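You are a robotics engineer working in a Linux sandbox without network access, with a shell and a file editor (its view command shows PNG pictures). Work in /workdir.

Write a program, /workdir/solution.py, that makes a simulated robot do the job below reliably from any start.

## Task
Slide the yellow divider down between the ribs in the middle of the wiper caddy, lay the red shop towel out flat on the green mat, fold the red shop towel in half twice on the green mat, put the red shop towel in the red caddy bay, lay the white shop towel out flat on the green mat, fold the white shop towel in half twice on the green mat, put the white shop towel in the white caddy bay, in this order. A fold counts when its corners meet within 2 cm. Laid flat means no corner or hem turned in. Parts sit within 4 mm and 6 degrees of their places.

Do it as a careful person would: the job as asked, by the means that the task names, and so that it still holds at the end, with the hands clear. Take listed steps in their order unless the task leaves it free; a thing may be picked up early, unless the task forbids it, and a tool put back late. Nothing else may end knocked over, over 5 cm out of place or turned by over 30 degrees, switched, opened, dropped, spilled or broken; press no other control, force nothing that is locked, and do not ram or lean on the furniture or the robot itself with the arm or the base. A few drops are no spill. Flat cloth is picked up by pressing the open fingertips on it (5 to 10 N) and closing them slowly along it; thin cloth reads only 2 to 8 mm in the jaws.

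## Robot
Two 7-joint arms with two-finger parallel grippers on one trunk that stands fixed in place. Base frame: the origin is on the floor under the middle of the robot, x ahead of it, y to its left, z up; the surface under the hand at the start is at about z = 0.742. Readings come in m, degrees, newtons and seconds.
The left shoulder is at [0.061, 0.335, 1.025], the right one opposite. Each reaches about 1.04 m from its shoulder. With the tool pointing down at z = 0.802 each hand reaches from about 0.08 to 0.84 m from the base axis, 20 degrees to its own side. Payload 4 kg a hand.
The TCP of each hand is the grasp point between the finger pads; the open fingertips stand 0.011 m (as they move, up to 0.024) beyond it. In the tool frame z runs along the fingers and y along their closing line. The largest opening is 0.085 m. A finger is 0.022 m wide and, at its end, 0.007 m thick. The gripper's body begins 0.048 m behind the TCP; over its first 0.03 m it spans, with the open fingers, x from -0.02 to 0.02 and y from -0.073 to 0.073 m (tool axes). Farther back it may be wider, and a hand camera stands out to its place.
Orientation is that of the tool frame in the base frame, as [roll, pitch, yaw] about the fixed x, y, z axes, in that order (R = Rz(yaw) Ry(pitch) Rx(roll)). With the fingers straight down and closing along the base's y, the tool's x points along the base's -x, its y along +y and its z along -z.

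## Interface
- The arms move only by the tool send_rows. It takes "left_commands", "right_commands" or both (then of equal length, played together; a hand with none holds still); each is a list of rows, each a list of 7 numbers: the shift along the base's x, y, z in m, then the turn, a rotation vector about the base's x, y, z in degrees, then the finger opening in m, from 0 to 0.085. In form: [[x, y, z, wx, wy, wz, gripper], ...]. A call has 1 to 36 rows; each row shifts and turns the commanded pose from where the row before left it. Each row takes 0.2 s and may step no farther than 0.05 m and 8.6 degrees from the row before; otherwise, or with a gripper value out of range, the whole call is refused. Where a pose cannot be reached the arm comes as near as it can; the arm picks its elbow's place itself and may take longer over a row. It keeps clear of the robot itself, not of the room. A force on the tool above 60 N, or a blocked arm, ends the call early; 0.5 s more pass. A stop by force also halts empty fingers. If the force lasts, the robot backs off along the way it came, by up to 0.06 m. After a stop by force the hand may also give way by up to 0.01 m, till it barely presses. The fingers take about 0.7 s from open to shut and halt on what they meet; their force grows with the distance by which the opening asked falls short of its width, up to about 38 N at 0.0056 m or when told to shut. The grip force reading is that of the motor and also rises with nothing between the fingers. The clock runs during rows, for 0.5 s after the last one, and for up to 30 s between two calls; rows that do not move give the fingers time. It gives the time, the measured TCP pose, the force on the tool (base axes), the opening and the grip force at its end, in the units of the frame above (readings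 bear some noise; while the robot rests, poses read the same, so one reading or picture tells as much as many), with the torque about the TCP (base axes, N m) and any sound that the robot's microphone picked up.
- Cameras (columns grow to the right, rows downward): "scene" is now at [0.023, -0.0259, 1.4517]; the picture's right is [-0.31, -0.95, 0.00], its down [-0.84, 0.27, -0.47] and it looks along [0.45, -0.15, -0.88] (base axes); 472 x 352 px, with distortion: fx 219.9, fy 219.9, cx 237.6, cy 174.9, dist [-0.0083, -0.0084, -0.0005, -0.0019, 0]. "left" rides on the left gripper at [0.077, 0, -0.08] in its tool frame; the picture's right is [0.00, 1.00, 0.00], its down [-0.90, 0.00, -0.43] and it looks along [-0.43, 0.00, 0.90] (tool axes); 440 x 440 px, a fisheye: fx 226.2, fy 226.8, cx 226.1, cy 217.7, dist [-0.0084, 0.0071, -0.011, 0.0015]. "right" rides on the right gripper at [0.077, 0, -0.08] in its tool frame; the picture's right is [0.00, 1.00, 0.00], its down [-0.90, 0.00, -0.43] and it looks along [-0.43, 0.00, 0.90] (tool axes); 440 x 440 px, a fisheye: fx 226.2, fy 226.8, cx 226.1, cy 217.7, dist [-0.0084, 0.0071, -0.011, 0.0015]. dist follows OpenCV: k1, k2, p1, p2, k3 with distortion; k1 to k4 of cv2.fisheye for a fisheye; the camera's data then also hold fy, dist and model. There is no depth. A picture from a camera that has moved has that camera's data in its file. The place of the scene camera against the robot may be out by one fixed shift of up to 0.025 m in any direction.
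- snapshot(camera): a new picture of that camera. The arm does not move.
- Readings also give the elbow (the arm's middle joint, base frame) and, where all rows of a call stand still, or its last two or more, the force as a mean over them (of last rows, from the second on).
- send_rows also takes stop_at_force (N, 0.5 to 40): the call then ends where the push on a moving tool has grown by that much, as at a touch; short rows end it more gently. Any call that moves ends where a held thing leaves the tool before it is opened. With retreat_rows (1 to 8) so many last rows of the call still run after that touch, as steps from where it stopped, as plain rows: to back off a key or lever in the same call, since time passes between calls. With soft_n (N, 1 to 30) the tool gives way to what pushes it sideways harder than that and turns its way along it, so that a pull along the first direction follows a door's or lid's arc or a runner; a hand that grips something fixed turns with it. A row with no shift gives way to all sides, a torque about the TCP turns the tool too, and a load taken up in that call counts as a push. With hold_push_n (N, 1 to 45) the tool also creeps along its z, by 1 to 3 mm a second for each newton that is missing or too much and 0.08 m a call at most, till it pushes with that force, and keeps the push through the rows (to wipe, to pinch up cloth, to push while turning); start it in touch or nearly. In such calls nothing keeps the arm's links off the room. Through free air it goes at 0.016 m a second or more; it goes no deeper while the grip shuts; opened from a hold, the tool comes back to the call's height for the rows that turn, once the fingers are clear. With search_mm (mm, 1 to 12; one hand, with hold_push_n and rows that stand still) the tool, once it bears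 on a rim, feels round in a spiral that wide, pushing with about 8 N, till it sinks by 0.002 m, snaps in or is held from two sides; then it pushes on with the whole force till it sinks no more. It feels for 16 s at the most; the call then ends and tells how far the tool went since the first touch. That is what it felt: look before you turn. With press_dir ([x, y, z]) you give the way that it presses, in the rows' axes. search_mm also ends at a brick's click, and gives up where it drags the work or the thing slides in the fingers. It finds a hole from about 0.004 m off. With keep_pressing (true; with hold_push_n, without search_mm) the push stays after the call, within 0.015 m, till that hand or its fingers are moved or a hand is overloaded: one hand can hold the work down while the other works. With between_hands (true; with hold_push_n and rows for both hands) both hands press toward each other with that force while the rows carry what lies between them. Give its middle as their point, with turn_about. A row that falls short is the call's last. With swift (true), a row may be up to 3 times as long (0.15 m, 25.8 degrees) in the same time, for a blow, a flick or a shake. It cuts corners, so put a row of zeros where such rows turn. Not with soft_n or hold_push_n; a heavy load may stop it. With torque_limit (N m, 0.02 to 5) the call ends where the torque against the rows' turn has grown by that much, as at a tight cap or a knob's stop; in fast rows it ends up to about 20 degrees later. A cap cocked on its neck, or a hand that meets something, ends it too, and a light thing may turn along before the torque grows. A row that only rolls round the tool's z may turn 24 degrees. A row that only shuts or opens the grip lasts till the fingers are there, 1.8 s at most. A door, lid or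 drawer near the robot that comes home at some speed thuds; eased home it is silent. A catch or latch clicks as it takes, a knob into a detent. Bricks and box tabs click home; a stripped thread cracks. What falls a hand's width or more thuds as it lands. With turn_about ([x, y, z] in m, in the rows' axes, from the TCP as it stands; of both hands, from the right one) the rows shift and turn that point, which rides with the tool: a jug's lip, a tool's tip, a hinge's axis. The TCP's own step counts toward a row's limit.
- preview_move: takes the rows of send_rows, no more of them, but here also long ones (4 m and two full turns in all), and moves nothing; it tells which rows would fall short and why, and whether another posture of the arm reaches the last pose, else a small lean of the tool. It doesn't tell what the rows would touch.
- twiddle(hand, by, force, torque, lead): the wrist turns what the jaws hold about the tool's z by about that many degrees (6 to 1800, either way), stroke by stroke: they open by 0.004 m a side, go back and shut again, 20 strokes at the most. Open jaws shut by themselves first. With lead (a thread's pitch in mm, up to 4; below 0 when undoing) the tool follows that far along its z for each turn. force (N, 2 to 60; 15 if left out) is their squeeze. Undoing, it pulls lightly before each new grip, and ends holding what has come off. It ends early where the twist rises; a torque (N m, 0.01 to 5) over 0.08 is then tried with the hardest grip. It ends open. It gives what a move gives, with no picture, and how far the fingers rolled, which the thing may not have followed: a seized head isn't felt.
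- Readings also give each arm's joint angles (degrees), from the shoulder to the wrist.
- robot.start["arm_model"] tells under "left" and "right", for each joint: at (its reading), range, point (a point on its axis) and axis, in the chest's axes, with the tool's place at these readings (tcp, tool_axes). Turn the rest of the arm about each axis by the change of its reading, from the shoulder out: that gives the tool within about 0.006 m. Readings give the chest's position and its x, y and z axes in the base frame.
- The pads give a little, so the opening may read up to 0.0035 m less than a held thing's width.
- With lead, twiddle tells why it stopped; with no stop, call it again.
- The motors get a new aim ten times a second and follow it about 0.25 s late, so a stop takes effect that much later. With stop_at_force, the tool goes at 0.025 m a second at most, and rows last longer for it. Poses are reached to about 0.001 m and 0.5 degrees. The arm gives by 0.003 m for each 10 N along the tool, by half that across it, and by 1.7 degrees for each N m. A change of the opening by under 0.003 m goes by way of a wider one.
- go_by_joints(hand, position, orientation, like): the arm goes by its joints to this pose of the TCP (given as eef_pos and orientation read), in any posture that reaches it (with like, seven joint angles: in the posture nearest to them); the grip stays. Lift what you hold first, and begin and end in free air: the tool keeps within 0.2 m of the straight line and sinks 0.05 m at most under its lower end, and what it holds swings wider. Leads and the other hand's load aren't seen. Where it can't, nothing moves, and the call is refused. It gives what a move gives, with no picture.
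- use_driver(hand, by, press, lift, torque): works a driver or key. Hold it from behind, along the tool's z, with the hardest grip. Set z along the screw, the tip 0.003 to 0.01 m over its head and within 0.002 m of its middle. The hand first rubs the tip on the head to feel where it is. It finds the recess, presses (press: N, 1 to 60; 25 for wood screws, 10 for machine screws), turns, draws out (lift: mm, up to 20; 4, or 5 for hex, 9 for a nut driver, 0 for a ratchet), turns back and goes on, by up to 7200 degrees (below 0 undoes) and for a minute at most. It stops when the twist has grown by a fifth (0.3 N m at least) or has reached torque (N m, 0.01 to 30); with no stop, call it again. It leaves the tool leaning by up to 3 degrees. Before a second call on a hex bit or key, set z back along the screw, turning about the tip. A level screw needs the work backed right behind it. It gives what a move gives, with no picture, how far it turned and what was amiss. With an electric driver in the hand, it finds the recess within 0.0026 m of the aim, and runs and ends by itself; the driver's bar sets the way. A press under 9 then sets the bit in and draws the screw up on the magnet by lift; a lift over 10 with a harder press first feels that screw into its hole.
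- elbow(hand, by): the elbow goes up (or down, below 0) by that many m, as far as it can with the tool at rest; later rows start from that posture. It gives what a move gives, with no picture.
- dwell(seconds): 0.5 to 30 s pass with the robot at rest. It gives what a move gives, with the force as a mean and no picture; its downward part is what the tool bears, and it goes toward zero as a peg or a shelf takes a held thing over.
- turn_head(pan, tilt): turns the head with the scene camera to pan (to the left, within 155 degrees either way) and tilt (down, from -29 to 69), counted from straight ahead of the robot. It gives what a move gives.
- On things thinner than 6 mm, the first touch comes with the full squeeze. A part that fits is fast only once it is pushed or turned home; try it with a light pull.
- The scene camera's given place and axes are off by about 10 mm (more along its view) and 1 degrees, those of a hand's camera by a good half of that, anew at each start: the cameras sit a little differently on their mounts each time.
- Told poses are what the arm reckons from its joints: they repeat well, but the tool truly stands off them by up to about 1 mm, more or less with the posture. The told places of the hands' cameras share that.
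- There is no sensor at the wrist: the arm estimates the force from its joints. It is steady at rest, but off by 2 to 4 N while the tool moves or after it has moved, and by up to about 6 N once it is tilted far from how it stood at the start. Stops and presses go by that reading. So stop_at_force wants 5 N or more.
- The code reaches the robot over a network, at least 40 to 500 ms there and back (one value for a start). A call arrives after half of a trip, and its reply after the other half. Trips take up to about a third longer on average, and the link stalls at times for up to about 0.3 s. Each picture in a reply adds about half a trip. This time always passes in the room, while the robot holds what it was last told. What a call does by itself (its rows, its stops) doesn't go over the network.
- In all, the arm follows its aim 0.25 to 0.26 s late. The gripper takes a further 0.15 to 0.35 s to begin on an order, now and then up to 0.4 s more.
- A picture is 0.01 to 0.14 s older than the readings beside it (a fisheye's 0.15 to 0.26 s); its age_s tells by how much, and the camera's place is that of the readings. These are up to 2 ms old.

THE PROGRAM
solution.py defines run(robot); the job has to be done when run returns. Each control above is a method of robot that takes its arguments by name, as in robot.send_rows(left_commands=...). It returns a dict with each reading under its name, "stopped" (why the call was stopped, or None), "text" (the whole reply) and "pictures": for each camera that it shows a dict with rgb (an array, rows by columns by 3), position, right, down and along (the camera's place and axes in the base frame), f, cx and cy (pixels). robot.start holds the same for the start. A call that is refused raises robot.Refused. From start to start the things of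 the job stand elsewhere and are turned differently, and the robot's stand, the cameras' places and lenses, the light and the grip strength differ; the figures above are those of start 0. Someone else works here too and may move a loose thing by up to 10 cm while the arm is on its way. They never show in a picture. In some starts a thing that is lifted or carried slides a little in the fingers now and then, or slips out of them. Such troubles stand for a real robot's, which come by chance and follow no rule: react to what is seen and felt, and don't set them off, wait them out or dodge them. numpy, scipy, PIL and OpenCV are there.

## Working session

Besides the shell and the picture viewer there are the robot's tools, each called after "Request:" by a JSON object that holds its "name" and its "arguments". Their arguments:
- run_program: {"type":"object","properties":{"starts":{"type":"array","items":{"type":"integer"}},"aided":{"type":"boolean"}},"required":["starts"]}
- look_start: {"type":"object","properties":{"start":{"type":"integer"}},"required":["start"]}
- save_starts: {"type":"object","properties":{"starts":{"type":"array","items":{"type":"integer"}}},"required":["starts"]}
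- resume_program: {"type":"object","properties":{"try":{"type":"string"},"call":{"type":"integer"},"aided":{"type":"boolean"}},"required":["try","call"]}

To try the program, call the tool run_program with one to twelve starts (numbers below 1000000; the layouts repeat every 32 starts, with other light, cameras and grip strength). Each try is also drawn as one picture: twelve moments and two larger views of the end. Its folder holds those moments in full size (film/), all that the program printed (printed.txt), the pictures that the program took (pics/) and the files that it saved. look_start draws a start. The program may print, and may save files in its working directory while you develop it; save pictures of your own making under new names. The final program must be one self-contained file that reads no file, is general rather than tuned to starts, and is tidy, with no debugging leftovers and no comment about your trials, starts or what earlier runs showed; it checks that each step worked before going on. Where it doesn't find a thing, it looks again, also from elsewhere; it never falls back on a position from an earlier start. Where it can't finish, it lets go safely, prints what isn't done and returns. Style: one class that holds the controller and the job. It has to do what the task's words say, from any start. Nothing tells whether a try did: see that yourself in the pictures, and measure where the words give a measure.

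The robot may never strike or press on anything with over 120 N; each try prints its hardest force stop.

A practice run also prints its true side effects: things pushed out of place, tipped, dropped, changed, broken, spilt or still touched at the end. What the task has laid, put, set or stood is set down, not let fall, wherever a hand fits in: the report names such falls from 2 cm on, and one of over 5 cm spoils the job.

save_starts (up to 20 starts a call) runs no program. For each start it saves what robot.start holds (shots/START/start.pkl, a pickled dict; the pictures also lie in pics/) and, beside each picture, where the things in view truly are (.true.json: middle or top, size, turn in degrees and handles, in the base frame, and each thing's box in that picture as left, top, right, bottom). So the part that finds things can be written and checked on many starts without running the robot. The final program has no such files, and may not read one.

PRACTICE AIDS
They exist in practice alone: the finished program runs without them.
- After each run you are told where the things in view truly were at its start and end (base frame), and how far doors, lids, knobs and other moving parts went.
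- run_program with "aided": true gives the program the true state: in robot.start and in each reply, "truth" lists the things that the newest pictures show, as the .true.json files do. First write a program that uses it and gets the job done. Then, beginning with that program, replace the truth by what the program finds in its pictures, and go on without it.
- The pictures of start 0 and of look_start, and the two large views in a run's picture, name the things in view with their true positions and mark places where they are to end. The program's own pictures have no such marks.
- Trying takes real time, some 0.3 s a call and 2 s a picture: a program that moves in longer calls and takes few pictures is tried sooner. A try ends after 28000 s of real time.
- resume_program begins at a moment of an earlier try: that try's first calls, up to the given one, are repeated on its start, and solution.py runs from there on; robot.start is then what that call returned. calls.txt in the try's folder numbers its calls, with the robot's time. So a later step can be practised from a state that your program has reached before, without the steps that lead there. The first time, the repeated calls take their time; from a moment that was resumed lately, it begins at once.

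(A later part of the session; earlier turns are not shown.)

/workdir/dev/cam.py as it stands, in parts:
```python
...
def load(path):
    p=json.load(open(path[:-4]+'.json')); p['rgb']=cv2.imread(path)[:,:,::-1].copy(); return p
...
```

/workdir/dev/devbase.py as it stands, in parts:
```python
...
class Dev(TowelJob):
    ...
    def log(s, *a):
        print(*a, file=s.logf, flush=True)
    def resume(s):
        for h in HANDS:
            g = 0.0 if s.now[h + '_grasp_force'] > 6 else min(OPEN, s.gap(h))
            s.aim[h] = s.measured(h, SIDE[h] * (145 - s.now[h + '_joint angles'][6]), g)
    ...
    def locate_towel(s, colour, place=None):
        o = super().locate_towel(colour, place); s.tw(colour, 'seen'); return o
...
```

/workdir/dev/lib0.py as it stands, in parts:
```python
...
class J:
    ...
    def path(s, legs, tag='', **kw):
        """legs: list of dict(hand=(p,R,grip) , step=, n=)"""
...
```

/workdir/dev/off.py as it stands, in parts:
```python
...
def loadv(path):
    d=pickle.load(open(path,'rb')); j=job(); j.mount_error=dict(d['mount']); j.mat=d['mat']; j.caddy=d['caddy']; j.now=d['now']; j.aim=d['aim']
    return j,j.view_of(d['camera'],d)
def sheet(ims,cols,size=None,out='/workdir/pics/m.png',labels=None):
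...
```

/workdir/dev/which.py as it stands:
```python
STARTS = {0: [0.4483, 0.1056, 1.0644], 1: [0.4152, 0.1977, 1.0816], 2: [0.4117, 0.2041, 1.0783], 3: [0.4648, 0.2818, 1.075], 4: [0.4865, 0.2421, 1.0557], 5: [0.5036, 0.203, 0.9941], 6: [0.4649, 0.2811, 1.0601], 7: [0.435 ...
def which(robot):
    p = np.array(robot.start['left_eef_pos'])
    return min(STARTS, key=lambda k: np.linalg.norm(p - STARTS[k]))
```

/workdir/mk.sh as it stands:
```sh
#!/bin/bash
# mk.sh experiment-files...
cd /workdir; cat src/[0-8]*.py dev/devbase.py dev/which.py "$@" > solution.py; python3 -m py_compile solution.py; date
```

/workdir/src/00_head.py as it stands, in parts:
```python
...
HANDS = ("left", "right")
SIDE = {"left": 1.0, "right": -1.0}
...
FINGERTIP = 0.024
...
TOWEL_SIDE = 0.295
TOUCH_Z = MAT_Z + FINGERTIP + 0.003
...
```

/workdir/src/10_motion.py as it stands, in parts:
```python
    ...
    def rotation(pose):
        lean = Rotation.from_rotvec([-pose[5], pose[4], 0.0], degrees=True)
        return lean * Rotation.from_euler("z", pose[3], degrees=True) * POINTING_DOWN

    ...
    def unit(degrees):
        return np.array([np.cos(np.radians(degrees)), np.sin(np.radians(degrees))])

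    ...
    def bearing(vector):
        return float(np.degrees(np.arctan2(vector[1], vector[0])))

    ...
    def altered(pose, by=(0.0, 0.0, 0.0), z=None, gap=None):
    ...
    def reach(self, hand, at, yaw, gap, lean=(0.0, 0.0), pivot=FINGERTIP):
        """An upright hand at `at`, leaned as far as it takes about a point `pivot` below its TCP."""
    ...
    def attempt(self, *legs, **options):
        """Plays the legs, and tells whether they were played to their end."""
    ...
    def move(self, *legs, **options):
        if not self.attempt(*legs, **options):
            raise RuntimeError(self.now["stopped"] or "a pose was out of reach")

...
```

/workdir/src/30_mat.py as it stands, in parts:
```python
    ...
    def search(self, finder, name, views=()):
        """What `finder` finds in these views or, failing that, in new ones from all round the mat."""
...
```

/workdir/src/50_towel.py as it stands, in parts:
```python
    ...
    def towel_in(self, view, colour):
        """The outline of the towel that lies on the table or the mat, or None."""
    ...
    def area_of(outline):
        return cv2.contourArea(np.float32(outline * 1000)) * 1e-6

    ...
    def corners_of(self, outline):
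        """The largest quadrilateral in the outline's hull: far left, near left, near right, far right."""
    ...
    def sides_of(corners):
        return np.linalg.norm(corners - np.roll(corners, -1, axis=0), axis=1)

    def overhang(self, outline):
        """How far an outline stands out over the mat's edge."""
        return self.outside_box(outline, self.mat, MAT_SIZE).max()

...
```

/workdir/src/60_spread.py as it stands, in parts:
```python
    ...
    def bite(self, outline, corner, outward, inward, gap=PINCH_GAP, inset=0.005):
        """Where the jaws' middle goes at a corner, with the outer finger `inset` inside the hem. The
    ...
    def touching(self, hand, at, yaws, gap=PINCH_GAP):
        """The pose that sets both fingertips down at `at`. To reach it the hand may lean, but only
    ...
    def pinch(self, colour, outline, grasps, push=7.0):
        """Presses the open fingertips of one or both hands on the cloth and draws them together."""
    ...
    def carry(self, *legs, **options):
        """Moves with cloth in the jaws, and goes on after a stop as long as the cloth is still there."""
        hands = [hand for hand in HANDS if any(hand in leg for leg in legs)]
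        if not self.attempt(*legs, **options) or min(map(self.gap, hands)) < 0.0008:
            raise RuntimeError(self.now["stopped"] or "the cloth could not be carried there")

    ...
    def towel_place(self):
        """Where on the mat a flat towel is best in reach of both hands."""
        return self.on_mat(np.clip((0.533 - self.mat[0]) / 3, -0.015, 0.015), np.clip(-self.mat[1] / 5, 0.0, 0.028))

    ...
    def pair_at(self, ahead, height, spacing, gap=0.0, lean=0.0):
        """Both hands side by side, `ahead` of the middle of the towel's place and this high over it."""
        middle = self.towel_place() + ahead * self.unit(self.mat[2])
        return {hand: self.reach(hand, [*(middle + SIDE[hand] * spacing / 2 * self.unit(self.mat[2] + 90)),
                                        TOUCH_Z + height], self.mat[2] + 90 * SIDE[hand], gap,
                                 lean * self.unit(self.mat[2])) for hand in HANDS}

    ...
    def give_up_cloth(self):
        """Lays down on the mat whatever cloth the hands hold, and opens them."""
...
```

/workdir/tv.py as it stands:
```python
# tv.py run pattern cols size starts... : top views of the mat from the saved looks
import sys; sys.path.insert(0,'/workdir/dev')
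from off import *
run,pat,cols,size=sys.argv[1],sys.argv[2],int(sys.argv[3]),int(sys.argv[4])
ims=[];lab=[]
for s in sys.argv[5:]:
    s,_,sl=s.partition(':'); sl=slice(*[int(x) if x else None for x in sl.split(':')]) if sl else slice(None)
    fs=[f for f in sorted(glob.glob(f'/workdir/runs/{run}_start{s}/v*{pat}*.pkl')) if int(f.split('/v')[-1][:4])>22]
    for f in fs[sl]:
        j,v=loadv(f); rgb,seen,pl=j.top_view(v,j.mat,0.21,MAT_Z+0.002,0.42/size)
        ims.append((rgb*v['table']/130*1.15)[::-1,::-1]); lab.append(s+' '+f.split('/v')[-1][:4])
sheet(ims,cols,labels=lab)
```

Request:
{"name": "run_program", "arguments": {"starts": [1,2,3,4,8,15,21,23], "aided": true}}

```text
start 1: the program ran to its end; ended at 418 s after 154 calls; force stops 0; side effects: none; picture: runs/015_start1/film.png
truly, at the start (base frame, m): yellow divider middle [0.764, -0.128, 0.774], turned -91.0 degrees; red shop towel middle [0.404, 0.232, 0.754], its own corners [[0.333, 0.3, 0.747], [0.352, 0.215, 0.766], [0.497, 0.167, 0.741], [0.465, 0.313, 0.741]], 27% lying open; green mat top [0.483, -0.09, 0.742], turned -90.0 degrees; red caddy bay top [0.62, -0.425, 0.744], turned -90.0 degrees; white shop towel middle [0.653, 0.291, 0.751], its own corners [[0.562, 0.201, 0.741], [0.713, 0.191, 0.741], [0.751, 0.347, 0.741], [0.627, 0.369, 0.76]], 33% lying open; white caddy bay top [0.42, -0.425, 0.744], turned -90.0 degrees; wiper caddy middle [0.52, -0.425, 0.762], turned -90.0 degrees; divider rest middle [0.764, -0.128, 0.751], turned -91.0 degrees
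truly, at the end (base frame, m): yellow divider middle [0.764, -0.128, 0.774], turned -91.0 degrees; red shop towel middle [0.405, 0.232, 0.753], its own corners [[0.334, 0.3, 0.747], [0.352, 0.215, 0.766], [0.493, 0.154, 0.741], [0.465, 0.313, 0.741]], 28% lying open; green mat top [0.483, -0.09, 0.742], turned -90.0 degrees; red caddy bay top [0.62, -0.425, 0.744], turned -90.0 degrees; white shop towel middle [0.487, -0.08, 0.746], its own corners [[0.427, -0.213, 0.772], [0.439, -0.222, 0.743], [0.42, 0.064, 0.744], [0.416, 0.057, 0.743]], 47% lying open; white caddy bay top [0.42, -0.425, 0.744], turned -90.0 degrees; divider rest middle [0.764, -0.128, 0.751], turned -91.0 degrees; wiper caddy middle [0.52, -0.425, 0.762], turned -90.0 degrees

start 2: the program ran to its end; ended at 313 s after 117 calls; force stops 0; side effects: none; picture: runs/015_start2/film.png
truly, at the start (base frame, m): yellow divider middle [0.848, -0.038, 0.774], turned -89.0 degrees; red shop towel middle [0.525, 0.362, 0.754], its own corners [[0.45, 0.425, 0.747], [0.475, 0.34, 0.766], [0.622, 0.301, 0.741], [0.58, 0.447, 0.741]], 27% lying open; green mat top [0.583, -0.04, 0.742], turned -90.0 degrees; red caddy bay top [0.72, -0.375, 0.744], turned -90.0 degrees; white shop towel middle [0.758, 0.326, 0.751], its own corners [[0.697, 0.214, 0.742], [0.844, 0.247, 0.741], [0.828, 0.402, 0.74], [0.708, 0.394, 0.759]], 33% lying open; white caddy bay top [0.52, -0.375, 0.744], turned -90.0 degrees; wiper caddy middle [0.62, -0.375, 0.762], turned -90.0 degrees
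truly, at the end (base frame, m): yellow divider middle [0.848, -0.038, 0.774], turned -89.0 degrees; red shop towel middle [0.565, -0.041, 0.745], its own corners [[0.644, 0.11, 0.743], [0.624, -0.187, 0.744], [0.598, -0.191, 0.748], [0.647, 0.085, 0.744]], 50% lying open; green mat top [0.583, -0.04, 0.742], turned -90.0 degrees; red caddy bay top [0.72, -0.375, 0.744], turned -90.0 degrees; white shop towel middle [0.758, 0.326, 0.751], its own corners [[0.701, 0.207, 0.741], [0.844, 0.247, 0.741], [0.828, 0.402, 0.74], [0.707, 0.394, 0.76]], 34% lying open; white caddy bay top [0.52, -0.375, 0.744], turned -90.0 degrees; wiper caddy middle [0.62, -0.375, 0.762], turned -90.0 degrees; divider rest middle [0.848, -0.038, 0.751], turned -89.0 degrees

start 3: the program ran to its end; ended at 301 s after 93 calls; force stops 0; side effects: none; picture: runs/015_start3/film.png
truly, at the start (base frame, m): yellow divider middle [0.84, -0.081, 0.774], turned -69.0 degrees; red shop towel middle [0.538, 0.328, 0.754], its own corners [[0.468, 0.396, 0.746], [0.486, 0.31, 0.767], [0.632, 0.263, 0.741], [0.599, 0.41, 0.741]], 27% lying open; green mat top [0.583, -0.04, 0.742], turned -90.0 degrees; red caddy bay top [0.72, -0.375, 0.744], turned -90.0 degrees; white shop towel middle [0.779, 0.315, 0.751], its own corners [[0.72, 0.202, 0.741], [0.866, 0.238, 0.741], [0.857, 0.402, 0.741], [0.728, 0.383, 0.76]], 33% lying open; white caddy bay top [0.52, -0.375, 0.744], turned -90.0 degrees; wiper caddy middle [0.62, -0.375, 0.762], turned -90.0 degrees
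truly, at the end (base frame, m): yellow divider middle [0.84, -0.081, 0.774], turned -69.0 degrees; red shop towel middle [0.538, 0.328, 0.753], its own corners [[0.468, 0.396, 0.746], [0.486, 0.31, 0.767], [0.625, 0.249, 0.741], [0.599, 0.41, 0.741]], 27% lying open; green mat top [0.583, -0.04, 0.742], turned -90.0 degrees; red caddy bay top [0.72, -0.375, 0.744], turned -90.0 degrees; white shop towel middle [0.568, -0.036, 0.746], its own corners [[0.64, 0.114, 0.743], [0.617, -0.176, 0.743], [0.635, -0.174, 0.743], [0.636, 0.109, 0.744]], 49% lying open; white caddy bay top [0.52, -0.375, 0.744], turned -90.0 degrees; divider rest middle [0.84, -0.081, 0.751], turned -69.0 degrees; wiper caddy middle [0.62, -0.375, 0.762], turned -90.0 degrees

start 4: the program ran to its end; ended at 250 s after 94 calls; force stops 0; side effects: none; picture: runs/015_start4/film.png
truly, at the start (base frame, m): yellow divider middle [0.815, 0.009, 0.774], turned -98.0 degrees; red shop towel middle [0.533, 0.296, 0.754], its own corners [[0.451, 0.35, 0.746], [0.485, 0.269, 0.767], [0.636, 0.248, 0.741], [0.58, 0.389, 0.741]], 27% lying open; green mat top [0.583, -0.04, 0.742], turned -90.0 degrees; red caddy bay top [0.72, -0.375, 0.744], turned -90.0 degrees; white shop towel middle [0.774, 0.31, 0.751], its own corners [[0.729, 0.191, 0.741], [0.869, 0.242, 0.741], [0.842, 0.403, 0.741], [0.716, 0.372, 0.759]], 33% lying open; white caddy bay top [0.52, -0.375, 0.744], turned -90.0 degrees; wiper caddy middle [0.62, -0.375, 0.762], turned -90.0 degrees
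truly, at the end (base frame, m): yellow divider middle [0.815, 0.009, 0.774], turned -98.0 degrees; red shop towel middle [0.578, -0.039, 0.745], its own corners [[0.484, 0.09, 0.743], [0.531, -0.182, 0.744], [0.527, -0.189, 0.743], [0.5, 0.106, 0.743]], 49% lying open; green mat top [0.583, -0.04, 0.742], turned -90.0 degrees; red caddy bay top [0.72, -0.375, 0.744], turned -90.0 degrees; white shop towel middle [0.774, 0.31, 0.751], its own corners [[0.729, 0.191, 0.741], [0.869, 0.242, 0.741], [0.842, 0.403, 0.741], [0.716, 0.372, 0.759]], 33% lying open; white caddy bay top [0.52, -0.375, 0.744], turned -90.0 degrees; divider rest middle [0.815, 0.009, 0.751], turned -98.0 degrees; wiper caddy middle [0.62, -0.375, 0.762], turned -90.0 degrees

start 8: the program ran to its end; ended at 546 s after 192 calls; force stops 0; side effects: none; picture: runs/015_start8/film.png
truly, at the start (base frame, m): yellow divider middle [0.854, -0.209, 0.774], turned -92.0 degrees; red shop towel middle [0.518, 0.114, 0.754], its own corners [[0.467, 0.198, 0.747], [0.463, 0.11, 0.767], [0.59, 0.025, 0.741], [0.598, 0.176, 0.741]], 28% lying open; green mat top [0.583, -0.19, 0.742], turned -90.0 degrees; red caddy bay top [0.72, -0.525, 0.744], turned -90.0 degrees; white shop towel middle [0.782, 0.15, 0.751], its own corners [[0.675, 0.08, 0.741], [0.819, 0.039, 0.741], [0.889, 0.185, 0.741], [0.771, 0.233, 0.76]], 33% lying open; white caddy bay top [0.52, -0.525, 0.744], turned -90.0 degrees; wiper caddy middle [0.62, -0.525, 0.762], turned -90.0 degrees; divider rest middle [0.854, -0.209, 0.751], turned -92.0 degrees
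truly, at the end (base frame, m): yellow divider middle [0.854, -0.209, 0.774], turned -92.0 degrees; red shop towel middle [0.566, -0.159, 0.744], its own corners [[0.414, -0.008, 0.75], [0.423, -0.297, 0.757], [0.715, -0.307, 0.743], [0.705, -0.009, 0.743]], 98% lying open; green mat top [0.583, -0.19, 0.742], turned -90.0 degrees; red caddy bay top [0.72, -0.525, 0.744], turned -90.0 degrees; white shop towel middle [0.782, 0.15, 0.751], its own corners [[0.675, 0.08, 0.741], [0.819, 0.039, 0.741], [0.889, 0.185, 0.741], [0.771, 0.233, 0.76]], 33% lying open; white caddy bay top [0.52, -0.525, 0.744], turned -90.0 degrees; divider rest middle [0.854, -0.209, 0.751], turned -92.0 degrees; wiper caddy middle [0.62, -0.525, 0.762], turned -90.0 degrees

start 15: the program ran to its end; ended at 468 s after 142 calls; force stops 0; side effects: none; picture: runs/015_start15/film.png
truly, at the start (base frame, m): yellow divider middle [0.788, -0.224, 0.774], turned -115.0 degrees; red shop towel middle [0.486, 0.179, 0.754], its own corners [[0.413, 0.244, 0.747], [0.435, 0.159, 0.767], [0.582, 0.117, 0.741], [0.544, 0.263, 0.741]], 27% lying open; green mat top [0.533, -0.14, 0.742], turned -90.0 degrees; red caddy bay top [0.67, -0.475, 0.744], turned -90.0 degrees; white shop towel middle [0.759, 0.221, 0.751], its own corners [[0.714, 0.101, 0.742], [0.855, 0.154, 0.741], [0.826, 0.315, 0.741], [0.701, 0.283, 0.76]], 34% lying open; white caddy bay top [0.47, -0.475, 0.744], turned -90.0 degrees; wiper caddy middle [0.57, -0.475, 0.762], turned -90.0 degrees; divider rest middle [0.788, -0.224, 0.751], turned -115.0 degrees
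truly, at the end (base frame, m): yellow divider middle [0.788, -0.224, 0.774], turned -115.0 degrees; red shop towel middle [0.486, 0.178, 0.754], its own corners [[0.413, 0.244, 0.747], [0.435, 0.159, 0.767], [0.575, 0.102, 0.741], [0.544, 0.263, 0.741]], 27% lying open; green mat top [0.533, -0.14, 0.742], turned -90.0 degrees; red caddy bay top [0.67, -0.475, 0.744], turned -90.0 degrees; white shop towel middle [0.589, -0.113, 0.751], its own corners [[0.506, -0.08, 0.745], [0.609, -0.249, 0.744], [0.733, -0.063, 0.756], [0.542, 0.061, 0.743]], 53% lying open; white caddy bay top [0.47, -0.475, 0.744], turned -90.0 degrees; divider rest middle [0.788, -0.224, 0.751], turned -115.0 degrees; wiper caddy middle [0.57, -0.475, 0.762], turned -90.0 degrees
Spreading the white towel again: a pose was out of reach
Spreading the white towel again: a pose was out of reach
Spreading the white towel again: a pose was out of reach
Spreading the white towel again: a pose was out of reach
Spreading the white towel again: a pose was out of reach
Spreading the white towel again: a pose was out of reach
Spreading the white towel again: a pose was out of reach
Spreading the white towel again: a pose was out of reach
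Spreading the white towel again: a pose was out of reach
Spreading the white towel again: a pose was out of reach
Spreading the white towel again: stopped in row 18 (left hand): the arm was blocked (arm near the other arm); the commanded pose is now the measured one
Spreading the white towel again: a pose was out of reach

start 21: the program ran to its end; ended at 291 s after 106 calls; force stops 0; side effects: none; picture: runs/015_start21/film.png
truly, at the start (base frame, m): yellow divider middle [0.859, -0.176, 0.774], turned -70.0 degrees; red shop towel middle [0.545, 0.285, 0.754], its own corners [[0.467, 0.346, 0.747], [0.496, 0.262, 0.766], [0.645, 0.229, 0.741], [0.597, 0.372, 0.741]], 27% lying open; green mat top [0.583, -0.09, 0.742], turned -90.0 degrees; red caddy bay top [0.72, -0.425, 0.744], turned -90.0 degrees; white shop towel middle [0.793, 0.301, 0.751], its own corners [[0.719, 0.197, 0.741], [0.869, 0.212, 0.741], [0.881, 0.373, 0.741], [0.754, 0.377, 0.758]], 33% lying open; white caddy bay top [0.52, -0.425, 0.744], turned -90.0 degrees; wiper caddy middle [0.62, -0.425, 0.762], turned -90.0 degrees
truly, at the end (base frame, m): yellow divider middle [0.859, -0.176, 0.774], turned -70.0 degrees; red shop towel middle [0.545, 0.285, 0.753], its own corners [[0.468, 0.346, 0.747], [0.495, 0.262, 0.767], [0.639, 0.216, 0.741], [0.597, 0.372, 0.741]], 27% lying open; green mat top [0.583, -0.09, 0.742], turned -90.0 degrees; red caddy bay top [0.72, -0.425, 0.744], turned -90.0 degrees; white shop towel middle [0.562, -0.072, 0.745], its own corners [[0.485, 0.069, 0.744], [0.512, -0.215, 0.746], [0.488, -0.21, 0.754], [0.498, 0.081, 0.745]], 51% lying open; white caddy bay top [0.52, -0.425, 0.744], turned -90.0 degrees; wiper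 caddy middle [0.62, -0.425, 0.762], turned -90.0 degrees; divider rest middle [0.859, -0.176, 0.751], turned -70.0 degrees

start 23: the program ran to its end; ended at 538 s after 179 calls; force stops 0; side effects: none; picture: runs/015_start23/film.png
truly, at the start (base frame, m): yellow divider middle [0.757, -0.262, 0.774], turned -88.0 degrees; red shop towel middle [0.445, 0.104, 0.754], its own corners [[0.377, 0.175, 0.748], [0.392, 0.089, 0.767], [0.535, 0.034, 0.741], [0.509, 0.183, 0.741]], 27% lying open; green mat top [0.483, -0.19, 0.742], turned -90.0 degrees; red caddy bay top [0.62, -0.525, 0.744], turned -90.0 degrees; white shop towel middle [0.675, 0.201, 0.751], its own corners [[0.592, 0.104, 0.741], [0.742, 0.106, 0.741], [0.775, 0.268, 0.741], [0.641, 0.278, 0.76]], 33% lying open; white caddy bay top [0.42, -0.525, 0.744], turned -90.0 degrees; wiper caddy middle [0.52, -0.525, 0.762], turned -90.0 degrees; divider rest middle [0.757, -0.262, 0.751], turned -88.0 degrees
truly, at the end (base frame, m): yellow divider middle [0.757, -0.262, 0.774], turned -88.0 degrees; red shop towel middle [0.445, 0.101, 0.753], its own corners [[0.377, 0.176, 0.746], [0.392, 0.089, 0.767], [0.519, -0.003, 0.743], [0.51, 0.183, 0.741]], 29% lying open; green mat top [0.483, -0.19, 0.742], turned -90.0 degrees; red caddy bay top [0.62, -0.525, 0.744], turned -90.0 degrees; white shop towel middle [0.502, -0.171, 0.745], its own corners [[0.567, -0.327, 0.745], [0.56, -0.319, 0.745], [0.567, -0.028, 0.744], [0.569, -0.028, 0.743]], 49% lying open; white caddy bay top [0.42, -0.525, 0.744], turned -90.0 degrees; divider rest middle [0.757, -0.262, 0.751], turned -88.0 degrees; wiper caddy middle [0.52, -0.525, 0.762], turned -90.0 degrees
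```

```bash
cd /workdir; cat > sm.sh <<'E'
#!/bin/bash
# sm.sh run starts : one line per look: openness, flat verdict, pinch gaps, stops
r=$1; shift
for s in "$@"; do echo "== $s"; python3 - runs/${r}_start$s/log.txt <<'P'
import re,sys
out=''
for l in open(sys.argv[1]):
    if 'TRUTH seen' in l: out+=' | '+re.search(r'open ([\d.]+)',l).group(1)
    elif 'lies_flat' in l: out+=' FLAT' if 'True' in l else ''
    elif 'squeeze<' in l: out+=' ('+','.join(a+'/'+b.split('.')[0] for a,b in re.findall(r'gap=([\d.]+) g=([\d.]+)',l))+')'
    elif 'draw_across' in l and 'gap=4' in l: out+=' drag'
    elif 'PINCH' in l: out+=' '+l.strip()
    elif 'fold1' in l: out+='\n'+l.strip()+'\n'
    if '!!' in l and 'changed by as much' not in l: out+=' !'+l.split(']')[0]+']'
print(out)
P
done
E
chmod +x sm.sh; ./sm.sh 015 1 2 3 4 8 15 21 23
```

```text
== 1
 | 0.33 (2.3/43) drag | 0.67 (2.6/43) drag | 0.6 (2.6/44) drag | 0.61 (4.0/5) (2.6/43) drag | 0.6 (1.7/43,2.0/43) | 0.52 (2.0/43,2.0/38) | 0.81 (9.9/39,3.3/9) (2.3/44) | 0.83 (2.0/43,2.0/35) | 0.88 (2.3/4,2.0/43) (2.0/43) | 0.97 FLAT (2.0/43,2.0/43) | 0.52
TRUTH fold1 white [[0.414, -0.231, 0.743], [0.428, -0.219, 0.743], [0.417, 0.074, 0.744], [0.413, 0.068, 0.743]] open 0.52 top 0.756
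 (2.6/20) PINCH middle 0.045 7 gap 2.6 g 20.8 | 0.49 (2.3/43) PINCH plough 0.045 7 gap 2.3 g 43.6 | 0.47
== 2
 | 0.27 (2.0/36) drag | 0.54 (2.0/42,2.0/42) | 0.98 (2.0/41,2.0/41) | 0.93 (2.0/41,2.3/5) (2.0/41) | 0.99 (2.0/40,2.0/41) | 0.93 (2.0/41,6.8/21) | 0.99 FLAT (2.0/41,1.6/42) | 0.52
TRUTH fold1 red [[0.645, 0.123, 0.743], [0.634, -0.174, 0.743], [0.611, -0.191, 0.743], [0.649, 0.103, 0.744]] open 0.52 top 0.757
 (8.8/34) PINCH middle 0.045 7 gap 8.8 g 34.5 | 0.5 (2.0/33) PINCH plough 0.045 7 gap 2.0 g 33.6 | 0.5
== 3
 | 0.33 (2.7/19) drag | 0.67 (2.0/44) drag | 0.36 (2.4/20,2.0/39) | 0.58 (2.0/44,2.0/44) | 0.98 FLAT (2.0/44,2.0/44) | 0.52
TRUTH fold1 white [[0.639, 0.124, 0.743], [0.618, -0.174, 0.743], [0.641, -0.172, 0.744], [0.635, 0.122, 0.744]] open 0.52 top 0.757
 (6.8/26) PINCH middle 0.045 7 gap 6.8 g 26.2 | 0.51 (8.0/43) PINCH plough 0.045 7 gap 8.0 g 43.5 | 0.49
== 4
 | 0.27 (2.0/31) drag | 0.56 (2.0/37,2.3/37) | 0.92 (2.0/36,2.0/36) | 0.92 (2.0/36,2.9/6) (2.0/36) | 1.0 FLAT (2.0/37,2.0/36) | 0.52
TRUTH fold1 red [[0.488, 0.111, 0.744], [0.526, -0.186, 0.746], [0.518, -0.187, 0.743], [0.495, 0.112, 0.743]] open 0.52 top 0.759
 (1.6/36) PINCH middle 0.045 7 gap 1.6 g 36.5 | 0.5 (2.9/9) (2.0/36) PINCH plough 0.045 7 gap 2.0 g 36.4 | 0.49
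== 8
 | 0.28 (1.9/22) drag | 0.56 (1.9/25,4.8/3) (1.9/19) | 0.68 (1.9/25,1.9/25) | 0.94 (3.2/6,3.5/3) (1.9/23,1.9/19) | 0.99 (8.0/24,3.5/4) (1.9/21) | 0.93 (1.9/25,1.9/26) | 0.98 (2.9/3,1.9/26) (1.9/26) | 1.0 (1.9/25,3.8/3) (1.9/17) | 0.97 (3.2/0,3.8/0) ![124] (1.9/25,1.9/25) | 1.0 (1.9/25,1.9/25) | 0.98 (1.9/25,1.9/25) | 1.0 (1.9/25,1.9/25) | 0.98 (1.9/26,1.9/25) | 0.94 (2.6/2,1.9/26) (1.9/26)
== 15
 | 0.34 (2.4/40) drag | 0.6 (2.4/35) drag | 0.53 ![45] ![49] | 0.53 ![53] ![57] | 0.53 ![61] ![65] | 0.53 ![69] ![73] | 0.53 ![77] ![81] | 0.53 ![85] ![89] ![91] | 0.53 ![97] ![101] | 0.53 ![105] ![109] | 0.53 ![113] ![117] | 0.53 ![121] ![125] | 0.53 ![129] ![133] | 0.53 ![137] ![141]
== 21
 | 0.33 (2.4/37) drag | 0.74 (2.0/37,2.0/37) | 0.85 (2.0/37,2.0/37) | 0.89 (2.0/37,2.0/37) | 0.9 (2.0/37,2.0/38) | 0.99 FLAT (2.0/37,2.0/37) | 0.54
TRUTH fold1 white [[0.487, 0.081, 0.744], [0.509, -0.22, 0.745], [0.486, -0.208, 0.751], [0.501, 0.091, 0.745]] open 0.54 top 0.757
 (2.4/37) PINCH middle 0.045 7 gap 2.4 g 37.8 | 0.51 (3.2/37) PINCH plough 0.045 7 gap 3.2 g 37.6 | 0.51
== 23
 | 0.33 (2.8/5) (2.4/30) drag | 0.67 (2.8/9) (2.8/31) drag | 0.49 (2.0/30) drag | 0.49 (8.0/22,9.9/26) | 0.43 (2.0/31,2.4/31) | 0.8 (2.0/31,3.6/5) (2.4/30) | 0.77 (2.0/30,2.0/31) | 0.95 (2.0/30,2.8/11) (2.4/30) | 0.89 (2.0/31,2.0/30) | 1.0 (2.0/30,7.6/14) | 0.91 (2.0/30,2.0/31) | 1.0 FLAT (2.0/30,2.0/31) | 0.52
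TRUTH fold1 white [[0.581, -0.322, 0.744], [0.572, -0.313, 0.745], [0.578, -0.017, 0.744], [0.578, -0.019, 0.743]] open 0.52 top 0.758
 (3.2/7) (2.4/31) PINCH middle 0.045 7 gap 2.4 g 31.4 | 0.49 (4.1/23) PINCH plough 0.045 7 gap 4.1 g 23.8 | 0.49
```

```bash
cd /workdir && python3 tv.py 015 right_look 9 170 1 3 21 23 15::3
```

```text
(no output)
```

View /workdir/pics/m.png

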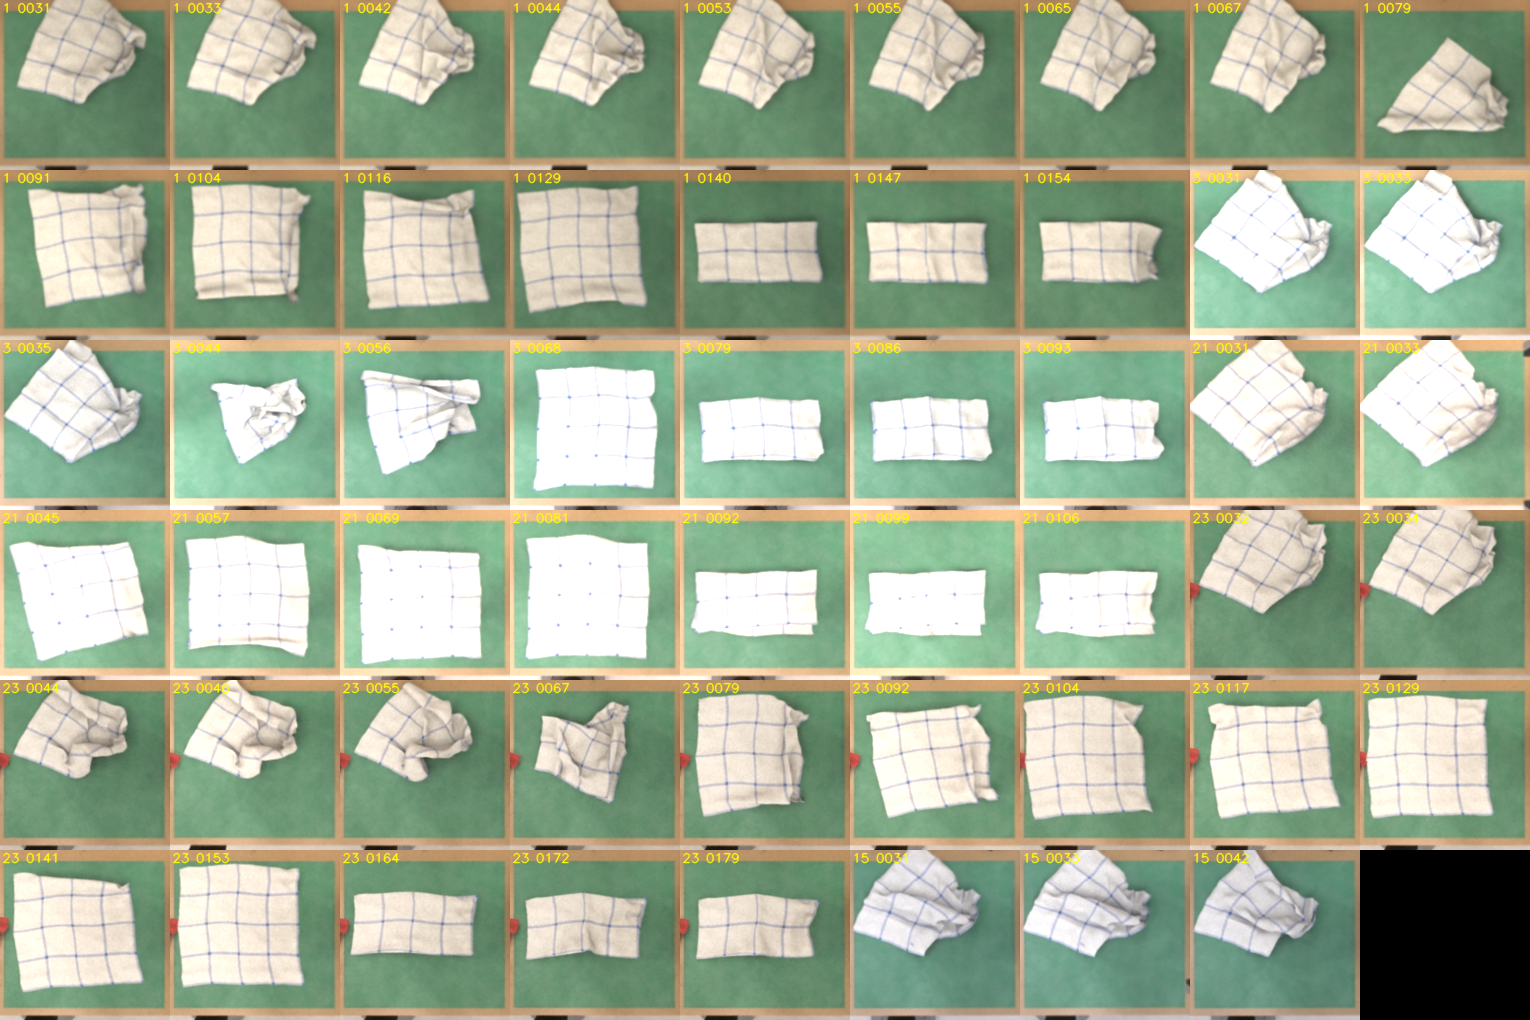

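```bash
cd /workdir && python3 tv.py 015 right_look 9 170 2 4 8; grep -e '^\[4[3-9]\]' -e '^\[9[01]\]' runs/015_start15/log.txt | cut -c1-420; cat > /tmp/a.py <<'E'
import sys; sys.path.insert(0,'/workdir/dev')
from off import *
for s,col in ((8,'red'),(2,'red'),(21,'white')):
    for f in sorted(glob.glob(f'/workdir/runs/015_start{s}/v*right_look*.pkl'))[5:]:
        j,v=loadv(f); o=j.towel_in(v,col); t=v['truth'][col+' shop towel']
        if t['lies_open']<0.92: continue
        c=j.corners_of(o); tc=np.array(t['own_corners']); tc=tc[[np.argmin(np.linalg.norm(tc[:,:2]-p,axis=1)) for p in c]]
        print(s,f[-19:-15],t['lies_open'],'%.3f'%(j.area_of(o)/TOWEL_SIDE**2),(1000*j.sides_of(c)).round(),(1000*j.sides_of(tc[:,:2])).round(),(1000*np.linalg.norm(c[:2]-c[2:],axis=1)).round(),(1000*tc[:,2]-742).round(), '%.0f'%(1000*j.overhang(o)))
E
python3 /tmp/a.py
```

```text
[43] t=99.9 fly<look | l4 [0.4502, 0.5487, 1.0125] F=[0.3, -0.6, 0.0] gap=85.3 g=0.0 j7=119 | r4 [0.5865, -0.1406, 1.0417] F=[0.1, 0.2, -0.2] gap=85.3 g=0.1 j7=65
[44] shoot right look
[45] t=107.0 fly<pinch | l22 [0.68, -0.0385, 0.8691] F=[1.9, 3.5, 1.9] gap=45.2 g=0.0 j7=88 | r22 [0.5934, -0.226, 0.8699] F=[-0.6, -1.7, -2.2] gap=45.2 g=0.0 j7=-0 !! left hand out of reach, approached as far as the arm can: row 17 (row 17: the arm would meet the other arm; short by 0.007 m and 1.0 degrees)
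[46] t=108.2 fly<pinch | l2 [0.6641, -0.0269, 0.9437] F=[0.1, -0.9, -1.2] gap=45.2 g=0.0 j7=90 | r2 [0.5938, -0.2244, 0.9545] F=[0.0, -0.2, -0.7] gap=45.2 g=0.1 j7=3
[47] t=112.1 unwind<fly | l0 [0.4498, 0.5501, 1.0128] F=[1.2, -1.4, -1.2] gap=45.2 g=0.1 j7=120
[48] t=118.7 unwind<fly | r0 [0.4495, -0.5503, 1.0119] F=[0.4, 1.5, -0.6] gap=45.2 g=0.0 j7=119
[49] t=126.7 fly<pinch | l22 [0.6798, -0.0376, 0.8671] F=[-0.3, 3.3, 1.9] gap=45.2 g=0.0 j7=88 | r22 [0.5945, -0.2258, 0.8703] F=[0.4, -3.7, -2.2] gap=45.2 g=0.0 j7=-0 !! left hand out of reach, approached as far as the arm can: row 17 (row 17: the arm would meet the other arm; short by 0.006 m and 1.0 degrees)
[90] t=280.7 give_up_cloth<spread | l3 [0.6792, -0.044, 0.8498] F=[-1.3, 4.3, 0.9] gap=45.2 g=0.1 j7=81 | r3 [0.5951, -0.2272, 0.8613] F=[2.1, -4.3, -1.9] gap=45.2 g=0.1 j7=42
[91] t=281.6 fly<look | l19 [0.6785, -0.0458, 0.8513] F=[-1.2, 3.1, 1.7] gap=45.2 g=0.2 j7=80 | r19 [0.5954, -0.2267, 0.871] F=[3.6, -2.3, -4.2] gap=45.2 g=0.2 j7=41 !! left hand out of reach, approached as far as the arm can: row 1 (row 1: the arm would meet the other arm; short by 0.022 m and 0.0 degrees)
8 0056 0.94 0.890 [266. 281. 290. 288.] [274. 283. 295. 295.] [402. 393.] [2. 1. 1. 1.] -29
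8 0069 0.99 0.949 [282. 286. 288. 290.] [285. 293. 294. 298.] [406. 405.] [1. 1. 1. 1.] -9
8 0082 0.93 0.899 [284. 279. 264. 294.] [288. 262. 272. 299.] [389. 403.] [2. 1. 1. 1.] -16
8 0094 0.98 0.937 [282. 288. 284. 288.] [289. 287. 285. 294.] [402. 406.] [ 1.  1. 16.  1.] -11
8 0107 1.0 0.956 [292. 295. 276. 290.] [298. 284. 282. 298.] [398. 417.] [2. 1. 8. 1.] -26
8 0120 0.97 0.937 [295. 292. 276. 286.] [301. 286. 280. 291.] [399. 413.] [2. 1. 7. 1.] -9
8 0133 1.0 0.958 [294. 295. 280. 288.] [298. 287. 283. 296.] [399. 419.] [2. 1. 7. 1.] -24
8 0145 0.98 0.934 [292. 282. 294. 282.] [297. 288. 285. 290.] [396. 417.] [1. 1. 7. 1.] -10
8 0157 1.0 0.968 [292. 280. 295. 292.] [299. 286. 285. 296.] [402. 417.] [2. 1. 7. 2.] -21
8 0169 0.98 0.940 [296. 296. 274. 286.] [300. 288. 281. 290.] [402. 413.] [2. 1. 7. 1.] -9
8 0181 0.94 0.893 [266. 279. 295. 292.] [272. 279. 294. 298.] [402. 398.] [ 1.  1. 12.  1.] -25
2 0043 0.98 0.941 [292. 282. 279. 288.] [295. 288. 268. 288.] [408. 398.] [2. 1. 6. 4.] 2
2 0055 0.93 0.899 [264. 287. 286. 284.] [240. 297. 294. 288.] [405. 388.] [2. 1. 1. 1.] -30
2 0068 0.99 0.950 [284. 286. 280. 290.] [291. 294. 286. 290.] [404. 403.] [2. 1. 2. 1.] -18
2 0080 0.93 0.890 [262. 287. 286. 282.] [240. 296. 291. 290.] [400. 389.] [2. 1. 1. 1.] -32
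2 0092 0.99 0.950 [288. 289. 284. 288.] [294. 294. 289. 294.] [404. 409.] [2. 1. 3. 1.] -18
21 0081 0.99 0.993 [294. 296. 284. 296.] [297. 298. 270. 296.] [416. 412.] [1. 1. 3. 1.] -21
```

View /workdir/pics/m.png

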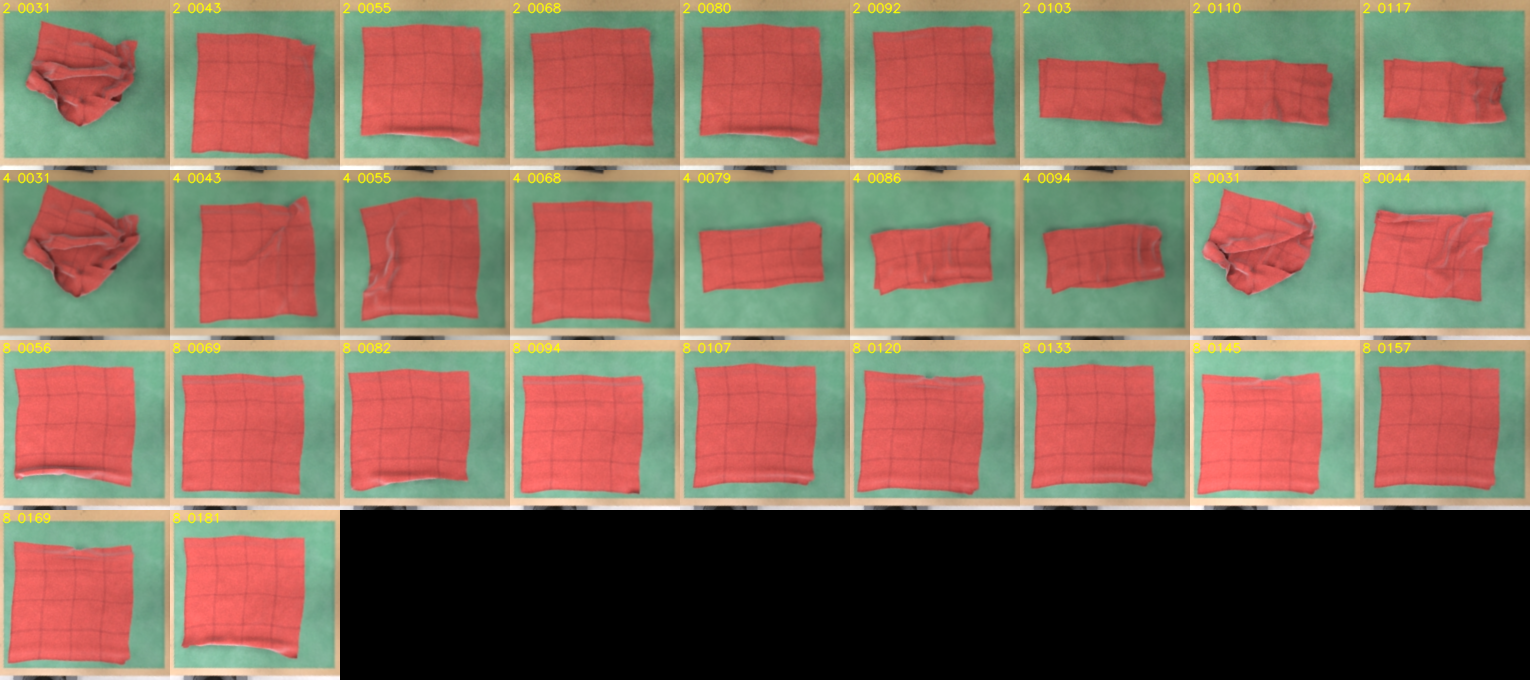

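```bash
cd /workdir && cat > st.py <<'E'
# st.py run start call : writes dev/state.py with what the program knew at that call
import sys,glob,pickle,numpy as np
out='\n\nSTATES = []\n'
for a in sys.argv[1:]:
    run,s,call=a.split(':')
    fs=[f for f in sorted(glob.glob(f'/workdir/runs/{run}_start{s}/v*.pkl')) if int(f.split('/v')[-1][:4])<=int(call)+1]
    d=pickle.load(open(fs[-1],'rb'))
    L=lambda x: None if x is None else np.round(x,5).tolist()
    out+=f"STATES.append(({s}, {d['now']['right_eef_pos']+d['now']['left_eef_pos']}, {L(d['mat'])}, {L(d['caddy'])}, {L(d['mount']['left'])}, {L(d['mount']['right'])}))\n"
out+='''def resumed(robot):
    j = Dev(robot); j.resume()
    here = np.array(list(j.now['right_eef_pos']) + list(j.now['left_eef_pos']))
    k, _, mat, caddy, l, r = min(STATES, key=lambda s: np.linalg.norm(here - s[1]))
    j.mat, j.caddy, j.mount_error = np.array(mat), np.array(caddy), {'left': np.array(l), 'right': np.array(r)}
    return j, k
'''
open('/workdir/dev/state.py','w').write(out)
E
python3 st.py 015:2:92; cat > dev/e10.py <<'E'


def snap(j, tag):
    v = j.robot.snapshot(camera='left')['pictures']['left']
    cv2.imwrite(f's{j.robot.n:04d}_{tag}.png', v['rgb'][:, :, ::-1])
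def pair(j, ahead, height, spacing, yaw, gap=0.0):
    middle = j.towel_place() + ahead * j.unit(j.mat[2])
    return {h: j.reach(h, [*(middle + SIDE[h] * spacing / 2 * j.unit(j.mat[2] + 90)), TOUCH_Z + height], j.mat[2] + yaw * SIDE[h], gap) for h in HANDS}
def pass_x(j, colour, outline, way, gap, back):
    ends = j.corners_of(outline)[[0, 3] if way > 0 else [1, 2]]
    along = j.bearing(ends[0] - ends[1]); outward = way * j.unit(along - 90)
    grasps = {h: j.touching(h, j.bite(outline, end, outward, -SIDE[h] * j.unit(along), gap), [along - 90 + 90 * SIDE[h]], gap) for h, end in zip(HANDS, ends)}
    spacing = np.linalg.norm(grasps["left"][:2] - grasps["right"][:2])
    j.pinch(colour, outline, grasps)
    j.carry({**{h: j.altered(j.aim[h], by=[0.0, 0.0, 0.03]) for h in HANDS}, "step": 0.015}, j.pair_at(0.0, 0.2, spacing - 0.012), j.pair_at(-0.18 * way, 0.3, spacing - 0.012), {"rows": 2})
    j.attempt({**j.pair_at(-0.18 * way, 0.3, TOWEL_SIDE - 0.02), "step": 0.003}, stop_at_force=7)
    spacing = np.linalg.norm(j.aim["left"][:2] - j.aim["right"][:2]) - 0.005
    snap(j, 'hang')
    end = 0.128 - gap
    j.carry({**j.pair_at(-0.18 * way, 0.27, spacing), "step": 0.02}, {**j.pair_at(0.035 * way, 0.055, spacing), "step": 0.03}, {**j.pair_at(end * way, 0.032, spacing), "step": 0.02})
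    snap(j, 'low')
    def pressing(ahead, g):
        return {h: j.touching(h, p[:2] + j.rotation(p).apply([0.0, 0.0, FINGERTIP])[:2], [p[3]], g) for h, p in j.pair_at(ahead * way, 0.0, spacing).items()}
    j.carry({**pressing(end - back, 0.0), "step": 0.008})
    snap(j, 'down')
    j.attempt({**pressing(end - back, 0.0), "rows": 3}, {**pressing(end + gap / 2 + 0.01, gap), "rows": 11, "ramp": True}, {**pressing(end + gap / 2 + 0.015, gap), "rows": 2}, hold_push_n=4)
    snap(j, 'open')
    j.move({**{h: j.altered(j.aim[h], by=[0.0, 0.0, 0.03], gap=gap) for h in HANDS}, "step": 0.015})
    snap(j, 'up')
def pass_y(j, colour, outline, way, gap):
    ends = j.corners_of(outline)[[0, 3] if way > 0 else [1, 2]]
    along = j.bearing(ends[0] - ends[1]); outward = way * j.unit(along - 90)
    grasps = {h: j.touching(h, j.bite(outline, end, SIDE[h] * j.unit(along), -outward, gap), [along - 90], gap) for h, end in zip(HANDS, ends)}
    spacing = np.linalg.norm(grasps["left"][:2] - grasps["right"][:2]) - gap
    j.pinch(colour, outline, grasps)
    j.carry({**{h: j.altered(j.aim[h], by=[0.0, -SIDE[h] * gap / 2, 0.03]) for h in HANDS}, "step": 0.015}, pair(j, 0.0, 0.2, spacing, 0), pair(j, -0.18 * way, 0.3, spacing, 0), {"rows": 2})
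    snap(j, 'hang')
    end = 0.12
    j.carry({**pair(j, -0.18 * way, 0.27, spacing, 0), "step": 0.02}, {**pair(j, 0.06 * way, 0.055, spacing, 0), "step": 0.03}, {**pair(j, end * way, 0.02, spacing, 0), "step": 0.02})
    snap(j, 'low')
    def pressing(sp, g):
        return {h: j.touching(h, p[:2] + j.rotation(p).apply([0.0, 0.0, FINGERTIP])[:2], [p[3]], g) for h, p in pair(j, end * way, 0.0, sp, 0).items()}
    j.carry({**pressing(spacing, 0.0), "step": 0.008})
    snap(j, 'down')
    j.attempt({**pressing(spacing, 0.0), "rows": 3}, {**pressing(spacing + gap + 0.015, gap), "rows": 11, "ramp": True}, {**pressing(spacing + gap + 0.025, gap), "rows": 2}, hold_push_n=4)
    snap(j, 'open')
    j.move({**{h: j.altered(j.aim[h], by=[0.0, 0.0, 0.03], gap=gap) for h in HANDS}, "step": 0.015})
    snap(j, 'up')
def run(robot):
    j, k = resumed(robot)
    colour = ('red', 'white')[k % 2]
    o = j.locate_towel(colour, j.towel_place())
    for f, a in ((pass_x, (-1, 0.045, 0.0)), (pass_x, (1, 0.03, 0.0)), (pass_x, (-1, 0.045, 0.018)), (pass_y, (1, 0.04)), (pass_y, (-1, 0.04))):
        try:
            j.log('PASS', f.__name__, a)
            f(j, colour, o, *a)
        except RuntimeError:
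            j.log(traceback.format_exc()); j.give_up_cloth()
        o = j.locate_towel(colour, j.towel_place())
E
./mk.sh dev/state.py dev/e10.py
```

```text
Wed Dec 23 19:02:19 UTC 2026
```

Request:
{"name": "resume_program", "arguments": {"try": "015_start2", "call": 91, "aided": true}}

```text
start 2: the program ran to its end; ended at 406 s after 86 calls; force stops 0; side effects: none; picture: runs/016_start2/film.png
truly, at the start (base frame, m): yellow divider middle [0.848, -0.038, 0.774], turned -89.0 degrees; red shop towel middle [0.525, 0.362, 0.754], its own corners [[0.45, 0.425, 0.747], [0.475, 0.34, 0.766], [0.622, 0.301, 0.741], [0.58, 0.447, 0.741]], 27% lying open; green mat top [0.583, -0.04, 0.742], turned -90.0 degrees; red caddy bay top [0.72, -0.375, 0.744], turned -90.0 degrees; white shop towel middle [0.758, 0.326, 0.751], its own corners [[0.697, 0.214, 0.742], [0.844, 0.247, 0.741], [0.828, 0.402, 0.74], [0.708, 0.394, 0.759]], 33% lying open; white caddy bay top [0.52, -0.375, 0.744], turned -90.0 degrees; wiper caddy middle [0.62, -0.375, 0.762], turned -90.0 degrees
truly, at the end (base frame, m): yellow divider middle [0.848, -0.038, 0.774], turned -89.0 degrees; red shop towel middle [0.582, -0.028, 0.744], its own corners [[0.432, 0.13, 0.745], [0.466, -0.15, 0.743], [0.717, -0.183, 0.743], [0.73, 0.114, 0.743]], 94% lying open; green mat top [0.583, -0.04, 0.742], turned -90.0 degrees; red caddy bay top [0.72, -0.375, 0.744], turned -90.0 degrees; white shop towel middle [0.758, 0.326, 0.751], its own corners [[0.701, 0.207, 0.741], [0.844, 0.247, 0.741], [0.828, 0.402, 0.74], [0.707, 0.394, 0.76]], 34% lying open; white caddy bay top [0.52, -0.375, 0.744], turned -90.0 degrees; wiper caddy middle [0.62, -0.375, 0.762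], turned -90.0 degrees; divider rest middle [0.848, -0.038, 0.751], turned -89.0 degrees
```

```bash
cd /workdir; ./sm.sh 016 2; cat > ss.py <<'E'
# ss.py run start cols size [crop x0 y0 x1 y1]: sheet of the saved s*.png
import sys; sys.path.insert(0,'/workdir/dev')
from off import *
fs=sorted(glob.glob(f'/workdir/runs/{sys.argv[1]}_start{sys.argv[2]}/s[0-9]*.png'))
c=[int(x) for x in sys.argv[5:9]] or [0,0,999,999]
if len(sys.argv)>9: fs=fs[slice(*[int(x) if x else None for x in sys.argv[9].split(':')])]
sheet([cv2.imread(f)[c[1]:c[3],c[0]:c[2],::-1] for f in fs],int(sys.argv[3]),int(sys.argv[4]),labels=[f.split('/s')[-1][:-4] for f in fs])
E
python3 ss.py 016 2 5 300 20 20 420 340
```

```text
== 2
 | 0.99 (2.0/41,2.0/41) | 0.94 (2.0/41,1.6/41) | 1.0 (2.0/41,2.0/41) | 0.97 (5.6/8,3.2/9) (2.0/26,2.0/33) | 0.97 (2.0/41,1.3/41) | 0.94
```

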